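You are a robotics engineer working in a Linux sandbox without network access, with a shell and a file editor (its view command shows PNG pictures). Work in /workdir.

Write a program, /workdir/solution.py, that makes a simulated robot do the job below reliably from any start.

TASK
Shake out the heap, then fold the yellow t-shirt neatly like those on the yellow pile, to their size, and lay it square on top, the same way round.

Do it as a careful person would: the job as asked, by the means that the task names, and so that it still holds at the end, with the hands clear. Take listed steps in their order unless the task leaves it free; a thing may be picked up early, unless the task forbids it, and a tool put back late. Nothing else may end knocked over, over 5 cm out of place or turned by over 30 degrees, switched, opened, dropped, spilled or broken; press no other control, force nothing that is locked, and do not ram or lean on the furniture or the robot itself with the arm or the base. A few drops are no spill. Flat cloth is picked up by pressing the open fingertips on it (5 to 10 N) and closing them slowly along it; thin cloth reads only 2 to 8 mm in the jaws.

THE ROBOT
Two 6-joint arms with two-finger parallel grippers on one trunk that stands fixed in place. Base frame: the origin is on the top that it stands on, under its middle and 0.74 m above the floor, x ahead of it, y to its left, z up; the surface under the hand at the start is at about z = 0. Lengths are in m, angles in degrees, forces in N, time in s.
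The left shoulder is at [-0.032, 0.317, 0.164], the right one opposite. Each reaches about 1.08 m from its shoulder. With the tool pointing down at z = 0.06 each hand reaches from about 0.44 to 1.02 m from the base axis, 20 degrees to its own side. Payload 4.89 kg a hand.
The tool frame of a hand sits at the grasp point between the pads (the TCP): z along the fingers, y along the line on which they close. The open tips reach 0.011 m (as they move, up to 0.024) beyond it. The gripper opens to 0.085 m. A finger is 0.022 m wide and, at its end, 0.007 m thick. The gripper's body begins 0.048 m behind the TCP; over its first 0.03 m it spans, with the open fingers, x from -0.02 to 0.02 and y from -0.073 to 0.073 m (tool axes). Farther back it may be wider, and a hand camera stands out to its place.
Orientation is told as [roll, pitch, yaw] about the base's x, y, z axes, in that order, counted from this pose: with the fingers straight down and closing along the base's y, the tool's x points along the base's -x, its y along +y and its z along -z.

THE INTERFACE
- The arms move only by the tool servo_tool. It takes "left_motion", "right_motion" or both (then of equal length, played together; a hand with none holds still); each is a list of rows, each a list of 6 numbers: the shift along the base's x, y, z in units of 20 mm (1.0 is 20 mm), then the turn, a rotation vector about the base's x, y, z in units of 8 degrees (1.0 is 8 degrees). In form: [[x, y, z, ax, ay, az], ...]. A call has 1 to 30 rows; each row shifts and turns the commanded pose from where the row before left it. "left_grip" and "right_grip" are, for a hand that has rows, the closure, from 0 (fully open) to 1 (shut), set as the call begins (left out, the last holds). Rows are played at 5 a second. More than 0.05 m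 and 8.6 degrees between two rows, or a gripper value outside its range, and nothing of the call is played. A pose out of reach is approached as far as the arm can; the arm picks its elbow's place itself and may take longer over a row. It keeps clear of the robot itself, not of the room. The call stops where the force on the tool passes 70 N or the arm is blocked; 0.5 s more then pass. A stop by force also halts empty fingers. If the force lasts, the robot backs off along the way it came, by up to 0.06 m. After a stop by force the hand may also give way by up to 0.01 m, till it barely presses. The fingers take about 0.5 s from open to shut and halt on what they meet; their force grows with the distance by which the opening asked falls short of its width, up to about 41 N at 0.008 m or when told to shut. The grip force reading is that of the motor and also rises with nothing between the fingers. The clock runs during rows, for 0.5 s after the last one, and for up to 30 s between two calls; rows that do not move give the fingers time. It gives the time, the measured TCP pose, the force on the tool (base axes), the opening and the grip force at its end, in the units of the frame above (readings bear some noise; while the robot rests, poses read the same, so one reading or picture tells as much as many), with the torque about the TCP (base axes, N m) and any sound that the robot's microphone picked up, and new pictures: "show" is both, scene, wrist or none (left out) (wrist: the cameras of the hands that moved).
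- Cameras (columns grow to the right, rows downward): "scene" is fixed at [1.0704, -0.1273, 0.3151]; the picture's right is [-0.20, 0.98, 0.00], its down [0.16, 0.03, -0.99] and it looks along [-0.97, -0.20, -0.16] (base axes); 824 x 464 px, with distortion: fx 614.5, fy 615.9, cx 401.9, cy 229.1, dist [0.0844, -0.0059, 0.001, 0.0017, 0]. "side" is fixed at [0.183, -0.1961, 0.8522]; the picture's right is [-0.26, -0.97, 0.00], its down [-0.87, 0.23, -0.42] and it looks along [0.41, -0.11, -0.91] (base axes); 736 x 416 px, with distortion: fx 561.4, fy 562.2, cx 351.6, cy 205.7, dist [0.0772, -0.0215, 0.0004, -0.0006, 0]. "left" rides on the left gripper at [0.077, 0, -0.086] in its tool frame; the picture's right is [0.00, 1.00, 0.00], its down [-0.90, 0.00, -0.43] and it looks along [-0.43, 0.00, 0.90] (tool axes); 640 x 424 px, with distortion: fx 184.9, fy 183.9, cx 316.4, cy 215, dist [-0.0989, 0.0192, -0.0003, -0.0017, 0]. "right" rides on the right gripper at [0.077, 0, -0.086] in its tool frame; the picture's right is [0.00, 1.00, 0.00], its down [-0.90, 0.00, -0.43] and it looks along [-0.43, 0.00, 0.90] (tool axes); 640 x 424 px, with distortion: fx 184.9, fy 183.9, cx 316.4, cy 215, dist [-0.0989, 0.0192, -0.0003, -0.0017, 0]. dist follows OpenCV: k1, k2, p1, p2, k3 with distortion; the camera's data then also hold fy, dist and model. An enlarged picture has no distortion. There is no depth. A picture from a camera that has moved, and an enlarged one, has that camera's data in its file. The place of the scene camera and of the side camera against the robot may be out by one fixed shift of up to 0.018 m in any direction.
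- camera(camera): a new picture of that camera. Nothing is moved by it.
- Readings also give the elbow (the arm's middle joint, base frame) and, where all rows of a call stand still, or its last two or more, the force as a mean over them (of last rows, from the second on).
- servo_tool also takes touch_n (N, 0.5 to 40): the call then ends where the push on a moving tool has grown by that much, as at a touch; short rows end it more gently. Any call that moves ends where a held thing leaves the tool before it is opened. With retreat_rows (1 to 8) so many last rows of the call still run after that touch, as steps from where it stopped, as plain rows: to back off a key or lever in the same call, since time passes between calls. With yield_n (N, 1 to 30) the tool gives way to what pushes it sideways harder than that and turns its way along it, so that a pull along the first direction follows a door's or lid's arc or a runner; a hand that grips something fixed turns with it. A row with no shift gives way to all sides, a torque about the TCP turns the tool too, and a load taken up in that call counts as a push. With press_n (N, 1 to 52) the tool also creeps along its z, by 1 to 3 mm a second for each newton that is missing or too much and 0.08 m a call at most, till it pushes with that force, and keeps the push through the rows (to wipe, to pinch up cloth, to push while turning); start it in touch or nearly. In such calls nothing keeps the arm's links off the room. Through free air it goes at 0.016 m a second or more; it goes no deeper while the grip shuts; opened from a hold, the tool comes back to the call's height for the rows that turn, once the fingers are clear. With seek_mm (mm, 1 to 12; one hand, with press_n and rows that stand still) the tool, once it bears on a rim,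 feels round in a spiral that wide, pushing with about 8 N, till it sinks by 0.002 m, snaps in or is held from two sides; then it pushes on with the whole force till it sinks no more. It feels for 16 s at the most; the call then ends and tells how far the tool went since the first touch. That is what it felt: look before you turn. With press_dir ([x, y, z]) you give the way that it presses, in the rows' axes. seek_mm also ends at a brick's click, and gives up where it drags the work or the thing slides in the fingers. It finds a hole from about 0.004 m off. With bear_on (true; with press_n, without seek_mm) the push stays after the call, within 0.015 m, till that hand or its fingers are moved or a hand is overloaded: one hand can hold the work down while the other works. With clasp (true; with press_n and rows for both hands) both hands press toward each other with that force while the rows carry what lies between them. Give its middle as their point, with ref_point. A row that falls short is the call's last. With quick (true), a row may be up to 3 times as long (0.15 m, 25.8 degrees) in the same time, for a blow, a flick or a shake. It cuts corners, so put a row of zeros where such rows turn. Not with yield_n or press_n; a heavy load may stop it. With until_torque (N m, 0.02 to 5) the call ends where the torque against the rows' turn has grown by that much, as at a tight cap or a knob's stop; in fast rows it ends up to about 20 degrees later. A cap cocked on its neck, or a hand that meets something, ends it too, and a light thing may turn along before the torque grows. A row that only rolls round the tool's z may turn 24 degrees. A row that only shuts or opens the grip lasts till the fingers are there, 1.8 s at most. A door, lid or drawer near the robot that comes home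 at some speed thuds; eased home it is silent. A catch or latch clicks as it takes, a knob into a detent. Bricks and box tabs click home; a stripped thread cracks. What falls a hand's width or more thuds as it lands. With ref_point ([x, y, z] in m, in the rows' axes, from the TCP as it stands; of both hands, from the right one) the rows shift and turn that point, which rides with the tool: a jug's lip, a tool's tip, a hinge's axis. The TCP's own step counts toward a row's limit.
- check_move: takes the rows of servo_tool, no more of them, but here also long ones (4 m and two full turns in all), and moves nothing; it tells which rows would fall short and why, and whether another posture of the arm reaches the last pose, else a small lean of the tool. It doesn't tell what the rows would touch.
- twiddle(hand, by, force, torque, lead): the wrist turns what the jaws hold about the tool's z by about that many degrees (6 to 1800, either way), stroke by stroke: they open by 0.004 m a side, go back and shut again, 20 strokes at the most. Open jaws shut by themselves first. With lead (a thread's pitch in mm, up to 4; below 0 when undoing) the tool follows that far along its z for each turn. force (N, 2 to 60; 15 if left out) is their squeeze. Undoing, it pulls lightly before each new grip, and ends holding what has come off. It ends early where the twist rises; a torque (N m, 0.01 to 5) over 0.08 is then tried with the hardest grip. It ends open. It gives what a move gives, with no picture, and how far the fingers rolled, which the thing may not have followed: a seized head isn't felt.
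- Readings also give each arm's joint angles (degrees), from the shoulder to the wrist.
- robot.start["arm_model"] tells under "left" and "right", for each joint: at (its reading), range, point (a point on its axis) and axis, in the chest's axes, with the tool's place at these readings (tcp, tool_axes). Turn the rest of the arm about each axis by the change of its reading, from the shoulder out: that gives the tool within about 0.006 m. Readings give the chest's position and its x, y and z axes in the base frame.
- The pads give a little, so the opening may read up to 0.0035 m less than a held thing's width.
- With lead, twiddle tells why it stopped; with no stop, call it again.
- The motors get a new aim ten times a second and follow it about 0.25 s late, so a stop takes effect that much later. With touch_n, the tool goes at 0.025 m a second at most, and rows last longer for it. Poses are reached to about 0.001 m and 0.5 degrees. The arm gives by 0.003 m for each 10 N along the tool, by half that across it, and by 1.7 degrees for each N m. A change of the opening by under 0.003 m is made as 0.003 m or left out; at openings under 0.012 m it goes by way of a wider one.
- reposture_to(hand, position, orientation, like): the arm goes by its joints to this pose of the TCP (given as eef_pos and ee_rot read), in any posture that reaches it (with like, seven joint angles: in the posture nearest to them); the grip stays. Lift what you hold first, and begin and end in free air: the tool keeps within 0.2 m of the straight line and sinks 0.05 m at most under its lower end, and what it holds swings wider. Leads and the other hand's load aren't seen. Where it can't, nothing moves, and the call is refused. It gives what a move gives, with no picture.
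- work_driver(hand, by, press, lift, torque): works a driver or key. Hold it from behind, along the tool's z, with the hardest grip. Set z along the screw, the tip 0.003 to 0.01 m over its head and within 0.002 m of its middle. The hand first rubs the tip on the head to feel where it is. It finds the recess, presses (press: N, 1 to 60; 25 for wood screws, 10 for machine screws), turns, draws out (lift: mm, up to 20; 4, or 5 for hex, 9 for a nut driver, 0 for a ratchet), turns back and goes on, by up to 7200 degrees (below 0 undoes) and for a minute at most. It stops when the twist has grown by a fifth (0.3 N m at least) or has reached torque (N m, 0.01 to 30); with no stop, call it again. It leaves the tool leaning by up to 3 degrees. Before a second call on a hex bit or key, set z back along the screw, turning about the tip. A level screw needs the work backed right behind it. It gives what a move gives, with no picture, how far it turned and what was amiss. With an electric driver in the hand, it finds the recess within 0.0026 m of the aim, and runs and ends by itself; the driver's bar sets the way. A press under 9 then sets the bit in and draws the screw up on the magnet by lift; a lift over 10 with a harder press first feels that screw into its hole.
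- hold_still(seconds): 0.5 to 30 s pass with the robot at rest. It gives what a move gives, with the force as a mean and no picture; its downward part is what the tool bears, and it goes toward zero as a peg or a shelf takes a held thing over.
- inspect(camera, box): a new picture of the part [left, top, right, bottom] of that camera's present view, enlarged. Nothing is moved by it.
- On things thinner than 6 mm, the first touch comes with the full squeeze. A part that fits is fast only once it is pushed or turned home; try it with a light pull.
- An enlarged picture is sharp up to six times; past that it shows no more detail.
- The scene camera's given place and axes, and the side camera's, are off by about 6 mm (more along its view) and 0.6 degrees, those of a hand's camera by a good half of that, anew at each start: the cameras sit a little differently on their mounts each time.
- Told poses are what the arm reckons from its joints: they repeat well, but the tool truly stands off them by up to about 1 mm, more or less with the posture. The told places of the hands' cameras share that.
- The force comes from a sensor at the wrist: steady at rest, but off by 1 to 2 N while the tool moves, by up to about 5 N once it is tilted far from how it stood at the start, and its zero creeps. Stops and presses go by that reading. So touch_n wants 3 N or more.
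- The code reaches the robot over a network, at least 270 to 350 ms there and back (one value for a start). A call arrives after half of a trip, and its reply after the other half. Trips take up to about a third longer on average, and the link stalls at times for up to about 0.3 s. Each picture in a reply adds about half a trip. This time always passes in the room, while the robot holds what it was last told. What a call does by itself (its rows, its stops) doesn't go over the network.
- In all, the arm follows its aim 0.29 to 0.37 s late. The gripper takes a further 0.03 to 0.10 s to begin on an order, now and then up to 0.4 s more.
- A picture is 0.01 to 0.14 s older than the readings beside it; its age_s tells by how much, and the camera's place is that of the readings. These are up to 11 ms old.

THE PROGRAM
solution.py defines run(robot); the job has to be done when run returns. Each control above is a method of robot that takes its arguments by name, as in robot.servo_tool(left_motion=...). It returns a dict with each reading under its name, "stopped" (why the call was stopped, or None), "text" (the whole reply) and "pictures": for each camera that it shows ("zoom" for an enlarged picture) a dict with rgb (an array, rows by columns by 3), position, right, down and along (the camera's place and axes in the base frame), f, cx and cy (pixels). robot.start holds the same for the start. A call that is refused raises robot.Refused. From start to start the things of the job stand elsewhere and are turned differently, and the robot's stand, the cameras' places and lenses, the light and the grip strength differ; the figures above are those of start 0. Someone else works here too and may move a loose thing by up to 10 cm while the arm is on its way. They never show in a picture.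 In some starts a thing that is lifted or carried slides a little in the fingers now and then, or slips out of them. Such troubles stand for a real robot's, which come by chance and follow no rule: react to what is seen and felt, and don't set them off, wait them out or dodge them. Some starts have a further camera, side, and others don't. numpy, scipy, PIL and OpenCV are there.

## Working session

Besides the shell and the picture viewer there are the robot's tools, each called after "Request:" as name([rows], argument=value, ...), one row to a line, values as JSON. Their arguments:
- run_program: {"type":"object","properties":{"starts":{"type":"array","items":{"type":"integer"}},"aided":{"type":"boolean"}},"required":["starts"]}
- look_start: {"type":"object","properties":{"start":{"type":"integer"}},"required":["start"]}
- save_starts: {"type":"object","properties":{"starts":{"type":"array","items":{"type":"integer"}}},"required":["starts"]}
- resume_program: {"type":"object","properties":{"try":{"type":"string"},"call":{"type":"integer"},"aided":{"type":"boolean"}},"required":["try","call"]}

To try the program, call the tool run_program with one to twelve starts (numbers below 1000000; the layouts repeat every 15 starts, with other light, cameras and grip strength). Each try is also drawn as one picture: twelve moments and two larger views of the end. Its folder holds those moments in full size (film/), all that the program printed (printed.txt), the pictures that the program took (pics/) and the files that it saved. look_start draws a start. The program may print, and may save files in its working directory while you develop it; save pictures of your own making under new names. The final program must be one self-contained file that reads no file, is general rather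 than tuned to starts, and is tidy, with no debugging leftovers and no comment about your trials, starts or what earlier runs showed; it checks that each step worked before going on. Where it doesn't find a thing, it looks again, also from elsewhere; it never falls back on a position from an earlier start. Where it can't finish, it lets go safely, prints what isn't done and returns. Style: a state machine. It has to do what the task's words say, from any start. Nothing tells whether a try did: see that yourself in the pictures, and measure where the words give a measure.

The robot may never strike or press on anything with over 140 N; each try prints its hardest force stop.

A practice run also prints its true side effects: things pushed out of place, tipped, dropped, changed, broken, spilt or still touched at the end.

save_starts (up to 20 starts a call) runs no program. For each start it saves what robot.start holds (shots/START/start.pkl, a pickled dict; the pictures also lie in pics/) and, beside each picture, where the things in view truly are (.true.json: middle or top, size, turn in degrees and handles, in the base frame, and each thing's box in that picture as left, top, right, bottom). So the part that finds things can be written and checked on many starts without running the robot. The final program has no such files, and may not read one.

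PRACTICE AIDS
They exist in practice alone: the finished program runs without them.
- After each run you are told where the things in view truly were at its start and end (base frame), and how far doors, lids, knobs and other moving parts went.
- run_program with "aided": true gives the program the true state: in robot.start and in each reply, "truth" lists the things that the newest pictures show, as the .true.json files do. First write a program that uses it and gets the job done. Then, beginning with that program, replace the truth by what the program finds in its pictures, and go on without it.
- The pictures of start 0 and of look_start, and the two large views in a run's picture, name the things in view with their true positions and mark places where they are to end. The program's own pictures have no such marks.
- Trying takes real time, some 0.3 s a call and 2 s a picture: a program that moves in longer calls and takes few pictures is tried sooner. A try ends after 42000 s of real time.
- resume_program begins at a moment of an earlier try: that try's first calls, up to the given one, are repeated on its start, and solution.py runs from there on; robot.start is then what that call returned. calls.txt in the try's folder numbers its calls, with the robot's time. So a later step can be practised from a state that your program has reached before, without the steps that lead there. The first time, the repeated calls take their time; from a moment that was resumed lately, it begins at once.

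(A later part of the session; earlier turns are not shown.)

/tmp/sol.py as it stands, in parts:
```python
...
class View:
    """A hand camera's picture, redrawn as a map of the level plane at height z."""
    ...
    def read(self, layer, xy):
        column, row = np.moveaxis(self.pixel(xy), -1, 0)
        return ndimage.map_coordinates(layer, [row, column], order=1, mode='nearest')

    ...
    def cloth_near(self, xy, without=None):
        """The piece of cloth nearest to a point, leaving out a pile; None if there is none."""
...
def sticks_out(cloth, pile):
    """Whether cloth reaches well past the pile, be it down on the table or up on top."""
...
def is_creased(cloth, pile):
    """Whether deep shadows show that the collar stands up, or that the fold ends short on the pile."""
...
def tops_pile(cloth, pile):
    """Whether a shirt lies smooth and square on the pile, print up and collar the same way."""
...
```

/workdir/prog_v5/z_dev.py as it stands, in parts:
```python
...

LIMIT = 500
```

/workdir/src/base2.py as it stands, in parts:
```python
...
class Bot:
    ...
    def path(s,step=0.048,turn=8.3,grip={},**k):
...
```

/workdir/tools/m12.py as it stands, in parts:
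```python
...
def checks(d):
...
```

```bash
cd /workdir; cat prog/d_see.py
```

```text
# ---------------------------------------------------------------- seeing

FLOOR = -0.74


def project(picture, points):
    """Pixels of points in a picture; far outside for what lies behind the camera."""
    d = points - np.asarray(picture['position'])
    z = d @ np.asarray(picture['along'])
    seen = z > 1e-3
    x, y = (d @ np.asarray(picture[axis]) / np.maximum(z, 1e-3) for axis in ('right', 'down'))
    if picture.get('dist') is not None:
        k1, k2, p1, p2, k3 = picture['dist']
        r = x * x + y * y
        seen &= r < 9
        s = 1 + k1 * r + k2 * r ** 2 + k3 * r ** 3
        x, y = (x * s + 2 * p1 * x * y + p2 * (r + 2 * x * x),
                y * s + p1 * (r + 2 * y * y) + 2 * p2 * x * y)
    pixels = np.stack([picture['f'] * x + picture['cx'],
                       picture.get('fy', picture['f']) * y + picture['cy']], -1)
    return np.where(seen[..., None], pixels, -1e4).astype(np.float32)


class View:
    """A hand camera's picture, redrawn as a map of the level plane at height z."""

    def __init__(self, picture, middle, z, half=0.42, cell=0.002):
        self.picture, self.z, self.cell = picture, z, cell
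        self.corner = np.asarray(middle, float) + half
        n = int(2 * half / cell)
        self.xy = self.place(np.stack(np.meshgrid(np.arange(n), np.arange(n)), -1))
        pixels = project(picture, np.dstack([self.xy, np.full((n, n), z)]))
        rows, columns = picture['rgb'].shape[:2]
        rows = min(rows, picture['cy'] + 0.2 * picture['f'])  # the fingers begin there
        self.seen = ((pixels > 1) & (pixels < [columns - 2, rows - 2])).all(-1)
        rgb = cv2.remap(picture['rgb'], pixels, None, cv2.INTER_LINEAR)
        self.rgb = cv2.GaussianBlur(rgb, (0, 0), 0.6).astype(np.float32)
        bright = self.rgb[..., :2].max(-1)
        self.cloth = (bright - self.rgb[..., 2] > 0.48 * bright) & (bright > 30) & self.seen

    def place(self, pixel):
        return self.corner - np.asarray(pixel, float)[..., ::-1] * self.cell

    def pixel(self, xy):
        return ((self.corner - np.asarray(xy, float)) / self.cell)[..., ::-1]

    def read(self, layer, xy):
        column, row = np.moveaxis(self.pixel(xy), -1, 0)
        return ndimage.map_coordinates(layer, [row, column], order=1, mode='nearest')

    def hidden_by(self, pile):
        """The part of the map that the pile covers."""
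        eye, foot = np.asarray(self.picture['position']), pile.corners(0.008)
        top = eye[:2] + (foot - eye[:2]) * (eye[2] - self.z) / (eye[2] - pile.height)
        hull = cv2.convexHull(np.int32(self.pixel(np.r_[foot, top])))
        return cv2.fillPoly(np.zeros(self.seen.shape, np.uint8), [hull], 1) > 0

    def pieces(self, mask):
        mask = cv2.morphologyEx(mask.astype(np.uint8), cv2.MORPH_OPEN, np.ones((3, 3)))
        contours = cv2.findContours(mask, cv2.RETR_EXTERNAL, cv2.CHAIN_APPROX_NONE)[0]
        return [c for c in contours if cv2.contourArea(c) * self.cell ** 2 > 0.006]

    def cloth_near(self, xy, without=None):
        """The piece of cloth nearest to a point, leaving out a pile; None if there is none."""
        pieces = self.pieces(self.cloth & ~self.hidden_by(without) if without else self.cloth)
        point = tuple(self.pixel(xy).tolist())
        if not pieces:
            return None
        return Cloth(self, max(pieces, key=lambda c: cv2.pointPolygonTest(c, point, True)))


class Part:
    """A stretch of the shirt's outline, given by its right half, and the seam that runs along it."""

    def __init__(self, half, inward, seam=None):
        corners = np.array([(-u, v) for u, v in half[::-1]] + half)
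        points, normals = [], []
        for a, b in zip(corners, corners[1:]):
            count = round(norm(b - a) / 0.008)
            points += [a + (b - a) * (i + 0.5) / count for i in range(count)]
            normals += [perp(unit(b - a)) * inward] * count
        self.points, self.normals, self.seam = np.array(points), np.array(normals), seam


def arc(half_width, v, bow):
    u = np.linspace(-half_width, half_width, 30)
    return np.c_[u, v - bow * u * u]


LENGTH = 0.43       # of the flat shirt, from the collar's tips to the hem
PRINT_AREA = 0.0024  # of the green picture on its chest
COLLAR_LINE = [(0.025, 0.011), (0.053, 0), (0.06, 0.013)]
COLLAR = Part(COLLAR_LINE + [(0.08, 0.021)], 1, arc(0.05, 0.031, 4.2))
NECK = Part(COLLAR_LINE + [(0.138, 0.044)], 1, COLLAR.seam)
HEM = Part([(0.154, 0), (0.155, -0.06)], -1, arc(0.13, -0.018, 0))

Fit = namedtuple('Fit', 'misfit frame')


class Cloth:
    """One piece of cloth in a view."""

    def __init__(self, view, contour):
        self.view = view
        self.mask = cv2.drawContours(np.zeros(view.seen.shape, np.uint8), [contour], 0, 1, -1) > 0
        self.points = view.xy[self.mask]
        self.outline = view.place(contour[:, 0])
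        self.middle = self.points.mean(0)
        self.whole = bool(ndimage.binary_erosion(view.seen, iterations=2)[self.mask].all())
        inside, outside = (ndimage.distance_transform_edt(m) for m in (self.mask, ~self.mask))
        depth = np.where(self.mask, inside - 0.5, 0.5 - outside)
        self.depth = cv2.GaussianBlur(depth, (0, 0), 1) * view.cell
        hue = view.rgb[..., 1] / (view.rgb[..., 0] + 1)
        self.print = view.xy[(hue > 1.35 * np.median(hue[self.mask])) & (self.depth > 0.003)]
        self.print_shown = len(self.print) * view.cell ** 2 / PRINT_AREA
        shade = np.log(view.rgb[..., :2].sum(-1) + 10)
        self.seams = cv2.GaussianBlur(shade, (0, 0), 3) - cv2.GaussianBlur(shade, (0, 0), 0.7)

    def within(self, xy):
        """How far points lie within the outline."""
        return self.view.read(self.depth, xy)

    def inward(self, xy, reach=0.004):
        slope = np.stack([self.within(xy + d) - self.within(xy - d) for d in np.eye(2) * reach], -1)
        return slope / np.maximum(norm(slope, axis=-1, keepdims=True), 1e-9)

    def rim(self, start, d):
        """How far the cloth reaches from a point along d."""
        t = np.arange(0, 0.5, 0.001)
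        return t[self.within(start + t[:, None] * d) > 0].max(initial=0)

    def sides(self, frame, v):
        """How far the cloth reaches to either side of the frame's axis, by the sign of u."""
        return {s: self.rim(frame(0, v), s * frame.u) for s in (1, -1)}

    def reach(self, frame, side, first, last):
        """Where the outline reaches farthest to one side between two values of v: its v and u."""
        u, v = frame.of(self.outline).T
        k = np.argmax(np.where((first < v) & (v < last), side * u - 0.3 * abs(v - first - 0.05), -1))
        return v[k], side * u[k]

    def length(self, frame):
        """How far the cloth reaches along the frame's axis."""
        return np.mean([self.rim(frame(u, 0), frame.v) for u in (-0.04, 0, 0.04)])

    def midline(self, frame, first, last):
        """The frame, moved and turned to lie midway between the sides from one v to another."""
        v = np.linspace(first, last, 8)
        sides = [self.sides(frame, x) for x in v]
        slope, u = np.polyfit(v, [(s[1] - s[-1]) / 2 for s in sides], 1)
        return Frame(frame(u, 0), frame.v + slope * frame.u)

    def ends(self, bias):
        """Points of the outline that stick out most, one for each direction; bias favours one."""
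        spokes = self.outline - self.middle
        worth = norm(spokes, axis=1) + spokes @ bias
        while worth.max() > 0:
            point = self.outline[worth.argmax()]
            yield point
            worth[norm(self.outline - point, axis=1) < 0.08] = 0

    def tip(self, point):
        """Where to pinch a corner of the outline, and the way into the cloth from there."""
        d = unit(self.points[norm(self.points - point, axis=1) < 0.035].mean(0) - point)
        return point + 0.016 * d, d

    def seam(self, frame, line):
        """How clearly a seam shows along a line."""
        return max(self.view.read(self.seams, frame(line[:, 0], line[:, 1] + shift)).mean()
                   for shift in np.linspace(-0.008, 0.008, 9))

    def settle(self, part, frame):
        """Slides a part of the outline from a frame onto the cloth's rim."""
        origin, axes = frame.o, np.array([frame.u, frame.v])
        for _ in range(12):
            xy = part.points @ axes + origin
            middle, error, slope = xy.mean(0), self.within(xy), self.inward(xy)
            weight = 1 / np.sqrt(1 + (error / 0.005) ** 2)
            rates = np.c_[slope, (perp((xy - middle).T).T * slope).sum(1)] * weight[:, None]
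            move = np.linalg.solve(rates.T @ rates + np.diag([1e-2, 1e-2, 1e-4]),
                                   -rates.T @ (error * weight))
            turn = spin(math.degrees(move[2]))[:2, :2].T
            origin, axes = (origin - middle) @ turn + middle + move[:2], axes @ turn
        xy = part.points @ axes + origin
        askew = 1 - (self.inward(xy) * (part.normals @ axes)).sum(1)
        misfit = np.minimum(abs(self.within(xy)), 0.02).mean() + 0.01 * askew.mean()
        return Fit(misfit, Frame(origin, axes[1]))

    def find(self, part):
        """The place along the whole rim where a part of the outline and its seam fit best."""
        rim = self.outline[::3]
        normal = self.inward(rim, 0.012)
        fits = []
        for k in np.array([1, 3, 5]) * len(part.points) // 6:
            angle = np.arctan2(normal[:, 1], normal[:, 0]) - math.radians(heading(part.normals[k]))
            axes = Rotation.from_rotvec(np.outer(-angle, UP)).as_matrix()[:, :2, :2]
            origin = rim - part.points[k] @ axes
            xy, inward = part.points @ axes + origin[:, None], part.normals @ axes
            error = sum(np.minimum(abs(self.within(xy + d * inward) - d), 0.02).mean(1)
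                        for d in (0.008, -0.008))
            fits += [self.settle(part, Frame(origin[i], axes[i, 1])) for i in np.argsort(error)[:3]]
        fits = [Fit(misfit + 0.004 * np.clip(1 - self.seam(frame, part.seam) / 0.025, 0, 1), frame)
                for misfit, frame in fits]
        return min(fits, key=lambda fit: fit.misfit)

    def collar_near(self, frame):
        """The frame, moved to where the collar has got to; None if it doesn't show there."""
        fit = min((self.settle(COLLAR, Frame(frame(u, v), frame.v))
                   for u in (-0.03, -0.015, 0, 0.015, 0.03) for v in (0, 0.02)),
                  key=lambda fit: fit.misfit)
        log('   collar', fit.misfit, frame.of(fit.frame.o), swing(frame.v, fit.frame.v))
        if fit.misfit < 0.004 and abs(swing(frame.v, fit.frame.v)) < 20:
            return Frame(fit.frame.o, frame.v)
        return None

    def box(self):
        """The smallest rectangle round the cloth: its middle, long direction, length and width."""
        middle, size, angle = cv2.minAreaRect(self.outline.astype(np.float32))
        return np.array(middle), way(angle + 90 * (size[1] > size[0])), max(size), min(size)

    def squareness(self):
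        _, _, length, width = self.box()
        return len(self.points) * self.view.cell ** 2 / (length * width)


def overview(pictures, z):
    return [View(picture, (0.2, 0), z, 1.2, 0.008) for picture in pictures]


def table_outline(pictures):
    """The table's four edges, all taken for walls; the table is told by its tint."""
    tints = []
    for view in overview(pictures, 0):
        red, green, blue = np.moveaxis(view.rgb, -1, 0)
        total = red + green + blue + 1
        plain = view.seen & (total > 120) & (blue > 0.7 * np.maximum(red, green))
        tint = np.where(plain, (2 * green - red - blue) / total, np.nan)
        tints.append(tint - np.nanmedian(tint[norm(view.xy - (0.3, 0), axis=-1) < 0.22]))
    known = np.isfinite(tints).any(0)
    xy = view.xy[known]
    vote = np.clip(np.nanmedian(np.array(tints)[:, known], 0) / 0.017 + 1, -1, 1)
    marks = np.arange(-1.6, 1.6, 0.004)

    def rectangle(angle):
        normals = np.array([way(angle + 90 * k) for k in range(4)])
        far, limits = xy @ normals.T, normals @ (0.3, 0) + 0.15
        for k in list(range(4)) * 3:
            band = np.delete(far < limits, k, 1).all(1)
            sums = np.histogram(far[band, k], marks, weights=vote[band])[0].cumsum()
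            limits[k] = marks[1 + sums.argmax()]
        return sums.max(), angle, normals, limits

    best = max(map(rectangle, range(0, 90, 3)), key=lambda found: found[0])
    best = max(map(rectangle, best[1] + np.linspace(-2, 2, 9)), key=lambda found: found[0])
    return [Edge(normal, limit, True) for normal, limit in zip(*best[2:])]


def floor_behind(pictures, edge, edges):
    """Whether two pictures show the same pattern on the floor, running along behind an edge."""
    patterns, bands = [], []
    for picture in pictures:
        view, eye = View(picture, (0.3, 0), FLOOR, 2.4, 0.015), np.asarray(picture['position'])
        slopes = np.gradient(cv2.GaussianBlur(np.log(view.rgb.sum(-1) + 30), (0, 0), 1.5))
        patterns.append(np.clip(np.dstack(slopes) @ perp(edge.normal), -0.01, 0.01))
        xy = eye[:2] + (view.xy - eye[:2]) * eye[2] / (eye[2] - FLOOR)
        bands.append(ndimage.binary_erosion(view.seen, iterations=5)
                     & (sum(edge.beyond(xy) > 0 for edge in edges) == 1)
                     & (0.04 < edge.beyond(xy)) & (edge.beyond(xy) < 0.45))
    for i, j in itertools.combinations(range(len(pictures)), 2):
        both = bands[i] & bands[j]
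        log('   floor', heading(edge.normal), i, j, both.sum() > 300 and np.corrcoef(patterns[i][both], patterns[j][both])[0, 1])
        if both.sum() > 300 and np.corrcoef(patterns[i][both], patterns[j][both])[0, 1] > 0.22:
            return True
    return False


def open_edges(pictures, edges, poses, cloths):
    """The edges; one is no wall if the robot is over it, or cloth is near and the floor shows."""
    robot = np.concatenate([MAST[0]] + [posture(hand, p[None], axes[None])[1][0]
                                        for hand, (p, axes) in poses.items()])

    def free(edge):
        return edge.beyond(robot[:, :2]).max() > 0 or (
            any(edge.beyond(cloth.middle) > -0.25 for cloth in cloths)
            and floor_behind(pictures, edge, edges))

    return [edge._replace(wall=not free(edge)) for edge in edges]


def find_cloths(pictures, edges):
    """The pieces of cloth on the table, the squarest first."""
    views = overview(pictures, 0.03)
    votes = sum(view.cloth * 1.0 - 0.4 * view.seen for view in views)
    mask = (votes > 0) & np.all([edge.beyond(views[0].xy) < 0.05 for edge in edges], 0)
    return sorted((Cloth(views[0], piece) for piece in views[0].pieces(mask)),
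                  key=lambda cloth: -cloth.squareness())


def locate_print(sights, near):
    """The height of the chest print near a point and the offsets of the hands' cameras that make
    the rays to it meet, or None."""
    rows, sums = [0.05 * np.eye(7)[3:]], [np.zeros(4)]
    for hand, picture in sights:
        cloth = View(picture, near, 0.04, 0.2).cloth_near(near)
        if cloth and 0.7 < cloth.print_shown < 1.4:
            ray = unit(at(cloth.print.mean(0), cloth.view.z) - picture['position'])
            across = np.eye(3) - np.outer(ray, ray)
            slack = -np.array([picture['right'], picture['down']]).T
            rows.append(across @ np.hstack([np.eye(3)] + [slack * (hand == other) for other in HANDS]))
            sums.append(across @ picture['position'])
    rows, sums = np.concatenate(rows), np.concatenate(sums)
    found = np.linalg.lstsq(rows, sums, rcond=None)[0]
    log('print', found, len(sums), abs(rows @ found - sums).max())
    if len(sums) < 13 or abs(rows @ found - sums).max() > 0.004:
        return None
    return found[2], dict(zip(HANDS, found[3:].reshape(2, 2)))


def read_pile(cloth):
    """The top shirt of a pile, or None if the cloth is not a folded shirt with its print up."""
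    if not cloth or not cloth.whole or cloth.squareness() < 0.85 or cloth.print_shown < 0.6:
        return None
    middle, down, length, width = cloth.box()
    down = down * np.sign((cloth.print.mean(0) - middle) @ down)
    frame = Frame(middle - down * length / 2, down)
    return Pile(frame, width, length, cloth.view.z, frame.of(cloth.print.mean(0))[1])


def is_bare(cloth, pile):
    """Whether the pile looks as it did before the shirt was laid on it."""
    now = read_pile(cloth)
    return bool(now) and max(abs(now.width - pile.width), abs(now.length - pile.length),
                             abs(now.print_at - pile.print_at)) < 0.005


def lies_flat(cloth, frame, hem, neck):
    """Whether hem and shoulders both show, squarely and at the shirt's full length."""
    u, v = neck.frame.of(hem.frame.o)
    width = min(sum(cloth.sides(frame, x).values()) for x in (0.25, 0.32, 0.39))
    log('see', hem.misfit, neck.misfit, u, v, width, cloth.print_shown, heading(hem.frame.v), heading(neck.frame.v))
    return (max(hem.misfit, neck.misfit) < 0.004 and abs(u) < 0.03
            and v > LENGTH - 0.008 and width > 0.285)


def side_marks(cloth, frame, side, width, folded):
    """Where sleeve and hem of one side still have to be folded in: v, u and the u of the fold.

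    The first fold draws the hem along; the second makes up for it and so sets the width.
    """
    sleeve, out = cloth.reach(frame, side, 0.06, 0.2)
    marks = []
    for v, inset, loss, drawn in (
            (sleeve + 0.012 * (out > 0.21), 0.014, 0.011 if out > 0.2 else 0.005, 0),
            (cloth.length(frame) - 0.02, 0.012, 0.008, 0.012)):
        sides = cloth.sides(frame, v)
        wide = {s: sides[s] - width / 2 > (0.03 + drawn if s in folded else 0.02) for s in sides}
        if wide[side]:
            more = drawn if wide[-side] else np.clip(width / 2 + 0.006 - sides[-side], -0.011 - drawn, 0.01)
            marks.append((v, sides[side] - inset, width / 2 + more + loss))
    return marks


def is_packet(cloth, frame, pile):
    """Whether the shirt is folded square, to the size of those on the pile."""
    length = cloth.length(frame)
    widths = [sum(cloth.sides(frame, v).values()) for v in np.linspace(0.05, length - 0.03, 5)]
    log('   packet', length, np.array(widths), cloth.squareness())
    return (0.01 < length - pile.length < 0.045 and cloth.squareness() > 0.86
            and max(abs(width - pile.width) for width in widths) < 0.03)


def left_behind(pictures, frame):
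    """Whether cloth still lies where the shoulders were lifted from."""
    v = np.linspace(0.03, 0.055, 5)
    for side, picture in itertools.product((1, -1), pictures):
        view = View(picture, frame.o, 0.004, 0.15)
        patch = np.concatenate([frame(side * u, v) for u in (0.045, 0.06, 0.075)])
        log('   left behind', side, view.read(view.cloth * 1.0, patch).mean(), view.read(view.seen * 1.0, patch).mean())
        if view.read(view.cloth * 1.0, patch).mean() > 0.6:
            return True
    return False


def sticks_out(cloth, pile):
    """Whether cloth reaches well past the pile, be it down on the table or up on top."""
    eye, half = cloth.view.picture['position'], np.array([pile.width, pile.length]) / 2
    places = [eye[:2] + (cloth.outline - eye[:2]) * (eye[2] - z) / (eye[2] - cloth.view.z)
              for z in (0, pile.top + 0.04)]
    past = np.min([abs(pile.frame.of(xy) - [0, half[1]]) - half for xy in places], 0)
    log('   sticks out', pile.frame.of(eye[:2]), past.max(0))
    return past.max() > 0.022


def is_creased(cloth, pile):
    """Whether deep shadows show that the collar stands up, or that the fold ends short on the pile."""
    view, print_at = cloth.view, pile.frame.of(cloth.print.mean(0))[1]
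    shade = view.rgb[..., :2].sum(-1)
    u, v = pile.frame.of(view.xy[cloth.mask & (shade < 0.72 * ndimage.grey_closing(shade, size=9))]).T
    collar, fold = (np.sum((abs(u) < 0.07) & (first < v) & (v < last)) * view.cell ** 2
                    for first, last in ((0.015, 0.08), (print_at + 0.055, pile.length - 0.018)))
    log('   creased', collar * 1e6, fold * 1e6)
    return collar > 0.00033 or fold > 0.00015


def tops_pile(cloth, pile):
    """Whether a shirt lies smooth and square on the pile, print up and collar the same way."""
    if not cloth or cloth.print_shown < 0.6 or is_creased(cloth, pile):
        return False
    uv = pile.frame.of(cloth.outline)
    edges = np.r_[uv.min(0), uv.max(0)] - [-pile.width / 2, 0, pile.width / 2, pile.length]
    u, v = pile.frame.of(cloth.print.mean(0))
    log('   check', edges, u, v, pile.print_at, cloth.squareness(), cloth.print_shown)
    larger = edges[2:] - edges[:2]
    return (abs(edges).max() < 0.018 and -0.015 < larger.min() and larger.max() < 0.023
            and abs(u) < 0.018 and -0.028 < v - pile.print_at < 0.013 and cloth.squareness() > 0.87)
```

```bash
cd /workdir; cat tools/m12.py; cat /tmp/d4.py; cat /tmp/u4.py; cat tools/build.py; ls runs | tail -50
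```

```text
import sys,glob,re,os;sys.path.insert(0,'tools'); sys.path.insert(0,'/tmp')
from geo import *
os.chdir('/tmp'); import sol as S; os.chdir('/workdir')
def checks(d):
    L=open(f'runs/{d}/log.txt').read()
    ins=[mm.start() for mm in re.finditer(r'^#\d+ inspect',L,re.M)]
    fs=sorted(glob.glob(f'runs/{d}/pics/*_zoom.png'))
    k=L.find('   check')
    if k<0: return None
    m=re.findall(r'^pile again \(array\((\[.*?\])\), (.*)\)',L[:k],re.M)[-1]; h,w,l=map(float,m[1].split(',')); v=S.way(h)
    pile=S.Pile(S.Frame(np.array(eval(m[0]))-v*l/2,v),w,l,0.034,0.144)
    p=loadpic(fs[sum(i<k for i in ins)-1])
    off=re.findall(r'^print (\[.*?\])',L,re.M)
    if off:
        o=np.array(eval(off[0]))[3:].reshape(2,2); hand=0 if "'left'" in open(fs[sum(i<k for i in ins)-1][:-3]+'json').read() else None
        call=re.findall(r'^#\d+ t=.*l=(\[.*?\]).*r=(\[.*?\])',L[:k],re.M)[-1]
        hand=int(np.argmin([np.linalg.norm(np.array(eval(c))-p['position']) for c in call]))
        p['position']=np.array(p['position'])+o[hand]@[p['right'],p['down']]
    t=re.findall(r"'yellow t-shirt','centre.*?'top_z': ([\d.]+).*?'neck': (\[.*?\])",L[:k])
    return p,pile,(t[-1] if t else None)
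def upright(p,pile,z,res=0.0008):
    u,v=np.meshgrid(np.arange(-0.12,0.12,res),np.arange(-0.03,0.25,res)); xy=pile.frame(u,v)
    return cv2.remap(p['rgb'],S.project(p,np.dstack([xy,0*u+z])),None,cv2.INTER_LINEAR)
if __name__=='__main__':
    ims=[]
    for d in sys.argv[2:]:
        c=checks(d)
        if not c: continue
        p,pile,t=c; im=upright(p,pile,0.06)
        txt=d[9:]+(f" top {t[0]} neck v {pile.frame.of(eval(t[1])[:2])[1]:.3f}" if t else '')
        cv2.putText(im,txt,(2,12),0,.45,(255,0,0)); ims.append(im)
    while len(ims)%5: ims.append(0*ims[0])
    Image.fromarray(np.vstack([np.hstack(ims[i:i+5]) for i in range(0,len(ims),5)])).save(sys.argv[1])
import sys,glob,os,time,re; sys.path.insert(0,'/workdir/tools'); os.chdir('/tmp')
from dry import *
from geo import loadpic
os.system('python /workdir/tools/build.py dev -o /tmp/sol.py'); sys.path.insert(0,'/tmp')
import sol as S
R='/workdir/runs/'
class D(Dry):
    class Refused(Exception): pass
    def inspect(s,**k):
        o=s.o(); o['pictures']={'zoom':loadpic(s.pics.pop(0))}; return o
d='026_start186'
a=sorted(glob.glob(R+f'{d}/pics/*_zoom.png'))
r=D([0.42,0.301,0.279],[0.444,-0.2,0.354],[[]]); r.pics=[a[-1]]; r.start=r.o()
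j=S.Job(r); L=open(R+d+'/log.txt').read()
j.room.edges=[S.Edge(S.way(a),x,w) for a,x,w in eval(re.search(r'^edges (.*)',L,re.M)[1])]
m=re.search(r'^pile (\[.*?\]) (.*)',L,re.M); h,w,l,z=map(float,m[2].split()); v=S.way(h)
j.room.pile=S.Pile(S.Frame(np.array(eval(m[1]))-v*l/2,v),w,l,z,0.145)
print(j.check())
import sys; A=sys.argv[1:]; sys.argv=['x']
exec(open('tools/m12.py').read().split("\nif __name__")[0])
from scipy import ndimage
for d in A:
    d=d.split('/')[-1]; c=checks(d)
    if not c: continue
    p,pile,t=c
    cloth=S.View(p,pile.middle,0.06,0.3).cloth_near(pile.middle)
    gap=min(S.norm(cloth.outline-b,axis=1).min() for b in S.BASES.values())
    shade=cloth.view.rgb[...,:2].sum(-1)
    rel=shade/ndimage.grey_closing(shade,size=9)
    pu,pv=pile.frame.of(cloth.print.mean(0))
    u=np.linspace(-0.06,0.06,61)
    prof=[(cloth.view.read(rel,pile.frame(u,v+0*u))<0.72).mean() for v in pv+np.arange(0.04,0.1,0.003)]
    print(d[:3],d[9:],'L%2d'%(int(d[9:])%15),f'gap {gap:.3f} mast {S.norm(cloth.outline,axis=1).min():.3f} pv {pv:.3f} L {pile.length:.3f}',' '.join(('%2d'%(x*99) if x else ' .')+('|' if pv+0.04+0.003*i<=0.2<pv+0.043+0.003*i else ' ') for i,x in enumerate(prof)))
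import sys,re
dev='dev' in sys.argv
parts=[open(f'/workdir/prog/{n}.py').read().rstrip('\n') for n in ('a_geo','b_room','c_arms','d_see','e_plans','f_job') if __import__('os').path.exists(f'/workdir/prog/{n}.py')]
s='\n\n\n'.join(parts)+'\n'
if dev: s+=open('/workdir/prog/z_dev.py').read()+(open('/workdir/prog/z_exp.py').read() if 'exp' in sys.argv else '')
else: s=''.join(l for l in s.splitlines(True) if not re.match(r'\s*log(_call)?\(',l))
open(sys.argv[sys.argv.index('-o')+1] if '-o' in sys.argv else '/workdir/solution.py','w').write(s)
024_start174
024_start176
024_start178
024_start179
025_start150
025_start157
025_start165
025_start166
025_start167
025_start170
025_start171
025_start172
025_start176
025_start178
026_start180
026_start181
026_start182
026_start183
026_start185
026_start186
026_start187
026_start188
026_start191
026_start192
026_start193
026_start194
027_start195
027_start196
027_start197
027_start199
027_start200
027_start202
027_start204
027_start205
027_start210
027_start212
027_start217
027_start225
028_start198
028_start203
028_start208
028_start211
028_start226
028_start227
028_start232
028_start240
028_start247
028_start255
028_start270
028_start285
```

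```bash
cd /workdir; python tools/build.py dev -o /tmp/sol.py; cat > /tmp/v1.py <<'E'
import sys; A=sys.argv[1:]; sys.argv=['x']
exec(open('tools/m12.py').read().split("\nif __name__")[0])
out=[]
S.log=lambda *a: out.append(' '.join(str(np.round(x,4).tolist()) if isinstance(x,(np.ndarray,float,np.floating)) else str(x) for x in a))
for d in A:
    d=d.split('/')[-1]
    try: c=checks(d)
    except Exception as e: print(d,'ERR',e); continue
    if not c: continue
    p,pile,t=c
    cloth=S.View(p,pile.middle,pile.top+0.018,0.3).cloth_near(pile.middle)
    out.clear()
    cr=S.is_creased(cloth,pile); so=S.sticks_out(cloth,pile); o=list(out); tp=S.tops_pile(cloth,pile)
    print(d,'L%2d'%(int(d[9:])%15),'creased',cr,'sticks',so,'tops',tp,'|',*[x.strip() for x in o], t and t[0])
E
python /tmp/v1.py runs/02[5678]_*; sed -i 's/r.pics=\[a\[-1\]\]/r.pics=[a[-1]]*3/' /tmp/d4.py; python /tmp/d4.py
```

```text
026_start181 L 1 creased False sticks False tops False | creased 0.0 80.0 sticks out [0.1046, 0.1529] [0.0134, 0.0024] 0.09
026_start182 L 2 creased True sticks False tops False | creased 20.0 196.0 sticks out [0.1028, 0.1212] [0.0009, 0.0117] 0.076
026_start183 L 3 creased False sticks False tops True | creased 0.0 0.0 sticks out [0.0038, 0.1748] [-0.0039, 0.0044] 0.076
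026_start185 L 5 creased True sticks False tops False | creased 672.0 0.0 sticks out [-0.0114, 0.1737] [-0.0004, 0.005] 0.093
026_start186 L 6 creased False sticks False tops True | creased 0.0 0.0 sticks out [0.0154, 0.1724] [0.0062, 0.001] 0.082
026_start187 L 7 creased False sticks False tops True | creased 0.0 0.0 sticks out [-0.0173, 0.1763] [0.0088, -0.0035] 0.079
026_start188 L 8 creased False sticks False tops True | creased 0.0 64.0 sticks out [-0.0015, 0.1793] [-0.0014, 0.0005] 0.083
026_start191 L11 creased False sticks False tops True | creased 0.0 0.0 sticks out [0.0065, 0.1773] [0.0012, -0.0012] 0.079
026_start192 L12 creased False sticks False tops True | creased 0.0 0.0 sticks out [-0.0043, 0.1775] [0.0023, -0.0036] 0.075
026_start193 L13 creased False sticks False tops False | creased 0.0 24.0 sticks out [-0.0149, 0.1753] [-0.0014, -0.0001] 0.08
026_start194 L14 creased False sticks False tops True | creased 0.0 0.0 sticks out [-0.0027, 0.1747] [-0.003, -0.0005] 0.082
027_start197 L 2 creased False sticks False tops True | creased 128.0 0.0 sticks out [0.1028, 0.1281] [0.0034, -0.0061] 0.083
027_start199 L 4 creased False sticks False tops True | creased 0.0 0.0 sticks out [-0.0007, 0.1773] [0.0034, 0.0045] 0.078
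027_start200 L 5 creased False sticks False tops True | creased 0.0 0.0 sticks out [-0.0082, 0.1757] [0.0097, 0.001] 0.083
027_start202 L 7 creased True sticks False tops False | creased 604.0 0.0 sticks out [-0.0157, 0.174] [0.0092, 0.0018] 0.099
027_start204 L 9 creased False sticks False tops True | creased 48.0 0.0 sticks out [-0.0035, 0.1747] [0.0027, 0.0125] 0.078
027_start205 L10 creased False sticks False tops True | creased 0.0 0.0 sticks out [-0.011, 0.1732] [0.0014, 0.004] 0.075
027_start212 L 2 creased False sticks False tops True | creased 40.0 0.0 sticks out [0.0994, 0.1305] [0.0001, -0.0028] 0.086
027_start217 L 7 creased False sticks False tops True | creased 0.0 0.0 sticks out [-0.0204, 0.1717] [0.0049, -0.0048] 0.08
028_start198 L 3 creased False sticks False tops True | creased 0.0 0.0 sticks out [0.004, 0.1723] [0.0033, 0.0069] 0.074
028_start203 L 8 creased False sticks False tops True | creased 0.0 0.0 sticks out [0.0006, 0.1782] [-0.0009, 0.0093] 0.074
028_start208 L13 creased False sticks False tops True | creased 0.0 0.0 sticks out [-0.0154, 0.1767] [-0.0009, 0.0034] 0.076
028_start211 L 1 creased False sticks False tops True | creased 0.0 0.0 sticks out [0.098, 0.1527] [0.0057, -0.004] 0.077
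028_start226 L 1 creased False sticks False tops True | creased 0.0 0.0 sticks out [0.0273, 0.1743] [-0.0018, -0.0052] 0.078
028_start227 L 2 creased False sticks False tops True | creased 0.0 0.0 sticks out [0.0998, 0.1271] [0.0092, 0.0006] 0.081
028_start232 L 7 creased False sticks False tops True | creased 0.0 0.0 sticks out [-0.0157, 0.1724] [0.005, -0.0051] 0.08
028_start247 L 7 creased True sticks False tops False | creased 0.0 320.0 sticks out [-0.0131, 0.1699] [0.008, -0.0057] 0.092
028_start255 L 0 creased False sticks True tops False | creased 64.0 0.0 sticks out [-0.0446, 0.0595] [0.0365, 0.0201] 0.081
028_start270 L 0 creased False sticks False tops True | creased 0.0 0.0 sticks out [-0.0406, 0.0635] [0.0064, 0.001] 0.092
State.DONE
```

```bash
cd /workdir; cat prog/c_arms.py prog/e_plans.py
```

```text
# ---------------------------------------------------------------- moving

ROW = np.array([0.02] * 3 + [8.0] * 3)  # the units of a row
ZOOM = [130, 10, 502, 256]              # the part of a hand's picture above its fingers


class Arms:
    """The two arms: where they have been told to be, and the moves that handle cloth."""

    def __init__(self, robot, room):
        self.robot, self.room, self.last = robot, room, robot.start
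        self.aim = self.poses()
        self.plan = None  # the plan of the cloth that is being held
        self.offsets = {hand: np.zeros(2) for hand in HANDS}  # of the cameras, to the right and down

    def poses(self):
        return {hand: (np.array(self.last[hand + '_eef_pos']), Rotation.from_euler(
            'xyz', self.last[hand + '_ee_rot'], degrees=True).as_matrix() @ DOWN) for hand in HANDS}

    def force(self, hand):
        return np.array(self.last[hand + '_force'])

    def width(self, hand):
        return self.last[hand + '_grip_width']

    def call(self, rows, grip, **options):
        """One call of rows, each a shift and a turn, with the jaws' openings by hand."""
        aim = dict(self.aim)
        for hand in rows:
            options[hand + '_motion'] = (rows[hand] / ROW).tolist()
            if hand in grip:
                options[hand + '_grip'] = 1 - grip[hand] / OPEN
            for row in rows[hand]:
                aim[hand] = (aim[hand][0] + row[:3], turning(row[3:]) @ aim[hand][1])
        self.last = self.robot.servo_tool(**options)
        log_call(self.last)
        self.aim = self.poses()
        if self.last['stopped']:
            if 'touch_n' not in options:
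                raise Trouble(self.last['stopped'])
            return
        for hand, (p, axes) in aim.items():
            now, force = self.aim[hand][0], self.force(hand)
            if hand in rows and 'press_n' in options:
                self.aim[hand] = (now - UP * 0.0003 * force[2], axes)
            elif norm(p - now) > 0.015 or norm(axes - self.aim[hand][1]) > 0.15:
                self.room.caution = min(self.room.caution + 0.003, 0.006)
                raise Trouble(f'the {hand} arm fell short')
            elif norm(p - now) < 0.004 or norm(force) > 2.5:
                self.aim[hand] = (p, axes)

    def go(self, path, grip=(), **options):
        """Plays a path from where the hands are."""
        start = {hand: self.aim[hand] for hand in HANDS
                 if hand in grip or any(hand in waypoint for waypoint in path)}
        rows = {hand: np.c_[np.diff(p, axis=0), Rotation.from_matrix(
            axes[1:] @ axes[:-1].transpose(0, 2, 1)).as_rotvec(degrees=True)]
            for hand, (p, axes) in sample([start] + (path or [{}]), 0.049, 8.5).items()}
        count = max(map(len, rows.values()), default=0)
        for first in range(0, count, 30):
            self.call({hand: rows[hand][first:first + 30] for hand in rows}, grip,
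                      **(options if first + 30 >= count else {}))

    def shift(self, hands, shifts, grip=(), **options):
        self.call(dict.fromkeys(hands, np.c_[shifts, np.zeros((len(shifts), 3))]), grip, **options)

    def travel(self, goal, grip=(), then=(), **options):
        """Goes through free air to a waypoint, and from there along a path."""
        path = self.room.route(self.aim, goal)
        if path is None:
            raise Trouble('no free way')
        self.go(path + list(then), grip, **options)

    def pinch(self, plan, width, force=7):
        """Presses the open fingertips on the cloth at the start of a plan and shuts them."""
        if not plan:
            raise Trouble('no room for the arms')
        hands, start = plan.hands, poses_of(plan.path[0])
        shorter = np.interp(width, [0.02, 0.047, 0.065, OPEN], [0.0002, 0.003, 0.0065, 0.012])
        touching = {hand: (p + shorter * axes[:, 2] + UP * (abs(axes[2, :2]) @ (0.011, width / 2)),
                           axes) for hand, (p, axes) in start.items() if hand in hands}
        self.travel({**start, **raised(touching, HOVER)}, dict.fromkeys(hands, width),
                    [raised(touching, 0.008), raised(touching, -0.0012)])
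        self.plan = plan
        for _ in range(5):
            if all(3 < self.force(hand)[2] < 14 for hand in hands):
                break
            self.shift(hands, np.zeros((3, 3)), press_n=force, press_dir=[0, 0, -1])
        self.shift(hands, np.zeros((1, 3)), dict.fromkeys(hands, 0), press_n=force, press_dir=[0, 0, -1])
        self.check_hold()

    def check_hold(self):
        if not all(EMPTY < self.width(hand) < THICK for hand in self.plan.hands):
            raise Trouble('the cloth is not in the fingers')

    def follow(self, name, **options):
        """Takes the cloth along one leg of its plan."""
        self.go(leg(self.plan, name), **options)
        self.check_hold()

    def shake(self, d, strokes):
        stroke = at(d, 0)
        self.shift(self.plan.hands, [stroke / 2] + [-stroke, stroke] * (strokes - 1)
                   + [-stroke, stroke / 2], quick=True)
        self.check_hold()

    def stretch(self, most):
        """Pulls the hands apart until the cloth is taut; the rest of the plan keeps that width."""
        span = self.aim['left'][0] - self.aim['right'][0]
        row = np.r_[0.005 * unit(span), 0, 0, 0]
        self.call({hand: np.tile(row * SIDE[hand], (round(most / 0.01), 1)) for hand in HANDS}, (),
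                  touch_n=3.5)
        self.check_hold()
        more = (norm(self.aim['left'][0] - self.aim['right'][0]) - norm(span) - 0.012) / 2
        for waypoint in leg(self.plan, 'lay'):
            for hand in HANDS:
                p, axes = waypoint[hand]
                waypoint[hand] = (p + more * SIDE[hand] * unit(span), axes)

    def release(self, path=None):
        """Opens the jaws and draws them off the cloth, along a path or else backwards."""
        hands, self.plan = self.plan.hands, None
        back = {hand: (p - 0.018 * axes[:, 2], axes) for hand, (p, axes) in self.aim.items()
                if hand in hands}
        clear = {hand: (p - 0.017 * axes[:, 2] + 0.025 * UP, axes) for hand, (p, axes) in back.items()}
        self.go([{}, {}] + (path or [back, clear]), dict.fromkeys(hands, 0.032))

    def put_back(self):
        """Takes held cloth back the way it came, and lets go of it."""
        if not self.plan:
            return
        poses = sample([poses_of(waypoint) for waypoint in self.plan.path], 0.04, 8)
        reached = sum(norm(p - self.aim[hand][0], axis=1) for hand, (p, _) in poses.items()).argmin()
        back = [{hand: (p[i], axes[i]) for hand, (p, axes) in poses.items()}
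                for i in range(reached - 1, 0, -1)]
        try:
            if reached:
                self.go(back + [{**raised(self.plan.path[0], 0.012), 'step': 0.02}])
        finally:
            self.release()

    def look_from(self, lookout):
        """An enlarged picture, its camera's place put right."""
        self.travel(lookout.waypoint, {lookout.hand: OPEN})
        log_call(None)
        picture = self.robot.inspect(camera=lookout.hand, box=ZOOM)['pictures']['zoom']
        offset = self.offsets[lookout.hand] @ [picture['right'], picture['down']]
        return {**picture, 'position': picture['position'] + offset}

    def look(self, xy, height, size):
        """A picture from above a point, with no arm in the way."""
        for lookout in self.room.lookouts(self.aim, xy, height, size)[:10]:
            with suppress(Trouble):
                return self.look_from(lookout)
        raise Trouble('no place to look from')

    def look_round(self, xy, height, size):
        """Pictures of a point by each hand, turned two ways and from two places each."""
        for hand, yaw in itertools.product(HANDS, (45, -45)):
            lookouts = [lookout for lookout in self.room.lookouts(self.aim, xy, height, size, [hand], [yaw])
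                        if lookout.clear]
            for lookout in max(itertools.combinations(lookouts, 2), default=lookouts, key=lambda pair: (
                    norm(pair[0].waypoint[hand][0] - pair[1].waypoint[hand][0]) - pair[1].cost / 2)):
                with suppress(Trouble):
                    yield hand, self.look_from(lookout)
# ---------------------------------------------------------------- plans
# A plan is made from stops: where the fingertips are to be, and how the tools are turned there.

Stop = namedtuple('Stop', 'leg points z turn step care', defaults=(np.eye(3), 0.049, 0))
# Where to pinch a part of the shirt, how much then hangs, and how well the part has to show.
Hold = namedtuple('Hold', 'u v drop misfit')

BY_HEM = Hold(0.141, -0.016, 0.41, 0.007)
BY_SHOULDERS = Hold(0.127, 0.054, 0.375, 0.0055)
STACK_WAYS = [(0, 0, 45), (0, 0.015, 45), (0.01, 0.008, 45), (0.02, 0.02, 45), (0.022, 0.04, 45),
              (0, 0, 20)]  # inset, swerve and slant
SPLAYS = [(0, 0), (90, 45), (-45, 90), (45, 0), (0, -45), (-60, 60)]
SILHOUETTE = np.array([(side * u, v) for side in (1, -1) for u, v in [
    (0.053, 0), (0.095, 0.025), (0.138, 0.045), (0.2, 0.08), (0.25, 0.115), (0.2, 0.2), (0.16, 0.32),
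    (0.16, LENGTH)]])


def cheapest(plans, enough):
    """The first plan that is cheap enough, else the cheapest, else None."""
    found = []
    for plan in filter(None, plans):
        found.append(plan)
        if plan.cost < enough:
            break
    return min(found, key=lambda plan: plan.cost, default=None)


def plans_for(room, closing, stops, cost=0.0):
    """Every way for the hands to pinch the first stop's points and take them along the others."""
    for hands in itertools.permutations(HANDS, len(closing)):
        if any(unit(stop.points[0] - stop.points[-1])[1] * SIDE[hands[0]] < -0.6 for stop in stops):
            continue
        for signs in itertools.product((1, -1), repeat=len(hands)):
            grips = [jaws(sign * d) for sign, d in zip(signs, closing)]
            path = [{'leg': stop.leg, 'step': stop.step, 'care': stop.care,
                     **{hand: pose(xy, z, stop.turn @ axes) for hand, xy, z, axes
                        in zip(hands, stop.points, np.broadcast_to(stop.z, 2), grips)}}
                    for stop in stops]
            across = len(hands) == 1 and stops[0].points[0][1] * SIDE[hands[0]] < 0
            yield Plan(cost + 0.003 * across + 0.001 * sum(norm(axes - DOWN) for axes in grips),
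                       room.parked(path), hands)


def plan_shake(room, point, closing, z, site):
    """One hand lifts the cloth by a point, and lays it down as a line across the site."""
    turn = spin((swing(closing, site.u) + 90) % 180 - 90)
    high = max(0.2, 0.53 - room.pile.beside(point))

    def plan(side):
        start, end = site(-0.26 * side, 0.22), site(0.2 * side, 0.22)
        return room.choose(plans_for(room, [closing], [
            Stop('pinch', [point], z), Stop('lift', [point], high), Stop('lift', [start], 0.53, turn),
            Stop('shake', [site(-0.32 * side, 0.22)], 0.53, turn),
            Stop('lay', [start], 0.45, turn), Stop('lay', [end], 0.01, turn)], 0.01 * (side < 0)))

    return cheapest(map(plan, (1, -1)), 0.015)


def plan_hang(room, points, closing, drop, end, d, across, slack=0.02):
    """Both hands lift the cloth, turn it until the first point lies towards across, and draw it
    along d onto the table."""
    span, middle = points[0] - points[1], np.mean(points, 0)
    angle = swing(span, across)

    def stop(name, xy, z, part=1.0):
        turn = spin(angle * part)
        half = turn[:2, :2] @ unit(span) * (norm(span) - slack) / 2
        return Stop(name, [xy + half, xy - half], z, turn)

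    top, start = end - d * drop / 2, end - d * (drop + 0.03)
    return room.choose(plans_for(room, closing, [
        Stop('pinch', points, 0.003), stop('lift', middle, 0.1, 0),
        stop('lift', (middle + top) / 2, drop * 0.7, 0.5), stop('lift', top, drop + 0.04),
        stop('lay', start, drop + 0.03)._replace(step=0.03), stop('lay', start, drop),
        stop('lay', end - 0.03 * d, 0.025), stop('lay', end, 0.008)]))


def plan_spread(room, points, closing, site):
    """Hangs the cloth from two points, and lays it open towards the site's collar."""
    return plan_hang(room, points, closing, 0.32, site(0, 0.11), -site.v, site.u, 0.01)


def plan_flatten(room, hold, frame, face_up, site):
    """Hangs the shirt from its hem or its shoulders, and lays it face down on the site."""
    side = -1 if face_up else 1
    points = [frame(side * hold.u, hold.v), frame(-side * hold.u, hold.v)]
    end, d = (site(0, LENGTH - 0.022), site.v) if hold is BY_HEM else (site(0, hold.v), -site.v)
    return plan_hang(room, points, [frame.u] * 2, hold.drop, end, d, site.u)


def folds_for(room, points, goals, z, tilt, land, cost, splays=(0, 0)):
    """Plans that take points over to their goals in an arc, the tools leaning into it.

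    The jaws close along the way to the goals, or turned from it by their splays.
    """
    points, goals = np.array(points), np.array(goals)
    d, radius = unit(goals[0] - points[0]), norm(goals - points, axis=1) / 2
    arc = [(0, z, 0), (0.1, z + 0.012 + 0.35 * radius, 0), (0.5, land + 0.008 + 0.8 * radius, 0.3),
           (0.875, land + 0.01 + 0.3 * radius, 0.8), (1, land, 1)]
    return plans_for(room, [way(heading(d) + splay) for splay in splays[:len(points)]], [
        Stop('fold' if t else 'pinch', points + t * (goals - points), height, lean(d, tilt * part), 0.03)
        for t, height, part in arc], cost)


def plan_side(room, frame, side, marks):
    """Folds one side in; a mark gives v, the u that is pinched and the u that the fold passes.

    Where both hands have too little room, one hand takes the first mark alone.
    """
    def plan(marks, cost):
        return room.choose(folds_for(
            room, [frame(side * u, v) for v, u, _ in marks],
            [frame(side * (2 * crease - u), v) for v, u, crease in marks], 0.003, 35, 0.012, cost))

    return cheapest(itertools.starmap(plan, [(marks, 0), (marks[:1], 0.06)]), 0.06)


def plan_half(room, frame, length, sides):
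    """Lays the hem of the folded strip over its shoulders, pinching as near the hem as there is room.

    Close to an arm's base the jaws close aslant or across, which lets the tools lean away from it.
    The hem then comes down doubled back, and so is taken a little farther.
    """
    def plans(splays):
        goal = 2 * room.pile.length + (0.078 if any(splays) else 0.088)
        u = np.array([side * (sides[side] - (0.013 if splay else 0.022))
                      for side, splay in zip((1, -1), splays)])
        for inset in (0, 0.005, 0.01, 0.02):
            v = length - 0.013 - inset
            yield from folds_for(room, frame(u, v), frame(u - (sides[1] - sides[-1]) / 2, goal - v), 0.006,
                                 25, 0.02, 200 * inset ** 2 + sum(map(abs, splays)) / 4500, splays)

    return cheapest((room.choose(plans(splays)) for splays in SPLAYS), 0.06)


def is_splayed(plan, d):
    """Whether a hand pinches aslant of a direction."""
    return any(abs(plan.path[0][hand][1][:2, 1] @ d) < 0.9 for hand in plan.hands)


def stack_opening(length, more=0.0):
    """How wide the jaws open to take both the shoulders and the hem of a shirt folded to a length."""
    return min(np.clip(2 * length - LENGTH + 0.008, 0.05, 0.07) + more, 0.076)


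def plan_stack(room, frame, length, sides, opening, scoop, shortfalls=(0, 0.012, 0.025, 0.04)):
    """Lifts the folded shirt by its shoulders, draws it, turned over, onto the pile and smooths it.

    The tools lean outwards by scoop for the pinch, so that one finger gets under all the layers.
    Where an arm's base is close to the pile, that side is pinched farther in and the hands swerve,
    or else they stop short of the pile's far end.
    """
    pile, off = room.pile, 0.005 * len(room.crowding())
    d, angle = -pile.frame.v, swing(frame.v, -pile.frame.v)
    drop, top = length - opening - 0.037, pile.top + 0.008
    shoulders = (pile.length - length) / 2 + opening + 0.016
    away = -np.sign(pile.frame.of(min(BASES.values(), key=pile.beside))[0])

    def plan(short, inset, swerve, slant):
        u = np.array([side * (min(sides[side], pile.width / 2 + 0.005) - 0.02 - inset * (side == away))
                      for side in (1, -1)])

        def taken(name, ahead, z, tilt=0.0, step=0.03):
            return Stop(name, frame(u, 0.026 + opening / 2 + ahead), z, lean(frame.v, tilt), step)

        def laid(name, back, z, tilt, step=0.03, care=0, aside=0.0):
            return Stop(name, pile.frame(away * max(aside, off) - u, shoulders + back), top + z,
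                        lean(d, min(tilt, slant)) @ spin(angle), step, care)

        first, sweep = max(swerve - 0.02, 0) / 2, opening + (slant - 30) / 1500
        return room.choose(plans_for(room, [frame.v] * 2, [
            taken('pinch', 0, 0.002, -scoop), taken('raise', 0.01, 0.045, step=0.02),
            taken('raise', 0.11, 0.09), taken('carry', drop, drop + 0.055),
            taken('carry', drop, top + drop + 0.08, step=0.049),
            laid('carry', drop + 0.035 - short, drop + 0.06, 15, 0.03, 0, first),
            laid('lay', drop + 0.035 - short, drop, 15, 0.015, 2, first),
            laid('lay', drop - 0.02 - short, drop - 0.045, 15, 0.025, 1, swerve),
            laid('lay', 0.05 - short / 2, 0.05, 30, 0.025, 1, swerve / 2),
            laid('lay', 0, 0.025, 45, 0.012, 3),
            laid('leave', -sweep, 0.022, 45, 0.015), laid('leave', -sweep, 0.07, 45),
            laid('smooth', 0.015, 0.07, 30), laid('smooth', 0.015, 0.016, 30, 0.015),
            laid('smooth', 0.036 - opening, 0.016, 30, 0.006), laid('smooth', 0.036 - opening, 0.07, 30)],
            2 * short + inset / 2 + swerve / 4 + (45 - slant) / 1500), 1)

    return cheapest((cheapest((plan(short, *how) for how in STACK_WAYS), 0.015)
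                     for short in shortfalls), math.inf)


def sites_at(room, angle):
    """Places where the flat shirt, hem towards an angle, lies clear of all else, with their cost."""
    middles = np.mgrid[0.1:0.8:0.01, -0.6:0.6:0.01].reshape(2, -1).T
    origins = middles - way(angle) * LENGTH / 2
    xy = origins[:, None] + Frame((0, 0), way(angle))(*SILHOUETTE.T)
    posts = np.min([norm(xy - post, axis=-1) for post in [(0, 0), *BASES.values()]], 0)
    spare = np.min([3 * (room.on_table(xy) - np.where(SILHOUETTE[:, 1] < LENGTH, 0.025, 0.065)),
                    (room.pile.beside(xy) - 0.025) / 2, posts - 0.1], (0, 2))
    costs = (0.1 * norm(middles - (0.5, 0), axis=1) + 0.3 * np.maximum(0.03 - spare, 0)
             + 0.5 * np.maximum(0.25 - posts[:, SILHOUETTE[:, 1] == LENGTH].min(1), 0))
    costs[spare < 0] = np.inf
    for _ in range(3):
        best = costs.argmin()
        if np.isfinite(costs[best]):
            yield costs[best], Frame(origins[best], way(angle))
        costs[norm(middles - middles[best], axis=1) < 0.07] = np.inf


def rehearse_folds(room, frame):
    """Plans for folding a shirt that lies flat in a frame, one after the other."""
    half = room.pile.width / 2
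    yield plan_half(room, frame, LENGTH + 0.015, {1: half, -1: half})
    for side in (1, -1):
        yield plan_side(room, frame, side, [(0.125, 0.22, half), (LENGTH - 0.02, 0.14, half)])


def rehearse(room, site):
    """Plans for each step of the job on a site, one after the other."""
    half = room.pile.width / 2
    yield from rehearse_folds(room, site)
    yield plan_spread(room, site(np.array([0.23, -0.23]), 0.22), [-site.u, site.u], site)
    yield plan_flatten(room, BY_HEM, Frame(site(0, LENGTH - 0.05), site.v), False, site)
    yield plan_stack(room, site, room.pile.length + 0.025, {1: half, -1: half}, 0.064, 10, (0, 0.012))


def choose_site(room):
    """Where to fold: the collar is to point the other way from the pile's, as stacking flips it."""
    wanted = heading(-room.pile.frame.v)
    sites = sorted(((cost + 0.0002 * abs(turn), site) for turn in range(-90, 91, 10)
                    for cost, site in sites_at(room, wanted + turn)), key=lambda found: found[0])
    least, best = math.inf, None
    for n, (cost, site) in enumerate(sites):
        if least < 0.04 + 0.02 * min(n, 6) + 0.002 * n:
            break
        log('site', round(cost, 4), site.o.round(3), round(heading(site.v)))
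        for plan in rehearse(room, site):
            log('  rehearse', plan and round(plan.cost, 4))
            cost += plan.cost if plan else math.inf
            if cost >= least:
                break
        else:
            least, best = cost, site
    if not best:
        raise Trouble('no room to fold the shirt')
    return best
```

```bash
cd /workdir; python tools/m12.py view/x1.png 027_start205 027_start217 028_start270 026_start193 026_start181 028_start247 026_start182 027_start202 028_start198 028_start232; sed -i 's/^LIMIT = 500/LIMIT = 560/' prog/z_dev.py; python tools/build.py -o /tmp/final.py; python -c "
import sys; sys.path.insert(0,'/tmp'); import final; print('ok')"; awk 'length>105' /tmp/final.py | head; wc /tmp/final.py; python -m pyflakes /tmp/final.py 2>&1 | head
```

```text
ok
PARKS = [(0.42, 0.3), (0.42, 0.48), (0.42, 0.1), (0.35, 0.68), (0.2, 0.8), (0.5, -0.1)]  # of the left hand
        (left, left_balls), (right, right_balls) = (self.clearance(hand, *options[hand]) for hand in HANDS)
            lookouts = [lookout for lookout in self.room.lookouts(self.aim, xy, height, size, [hand], [yaw])
            more = drawn if wide[-side] else np.clip(width / 2 + 0.006 - sides[-side], -0.011 - drawn, 0.01)
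            yield from folds_for(room, frame(u, v), frame(u - (sides[1] - sides[-1]) / 2, goal - v), 0.006,
            laid('smooth', 0.036 - opening, 0.016, 30, 0.006), laid('smooth', 0.036 - opening, 0.07, 30)],
 1579  9441 75308 /tmp/final.py
python3.13: No module named pyflakes
```

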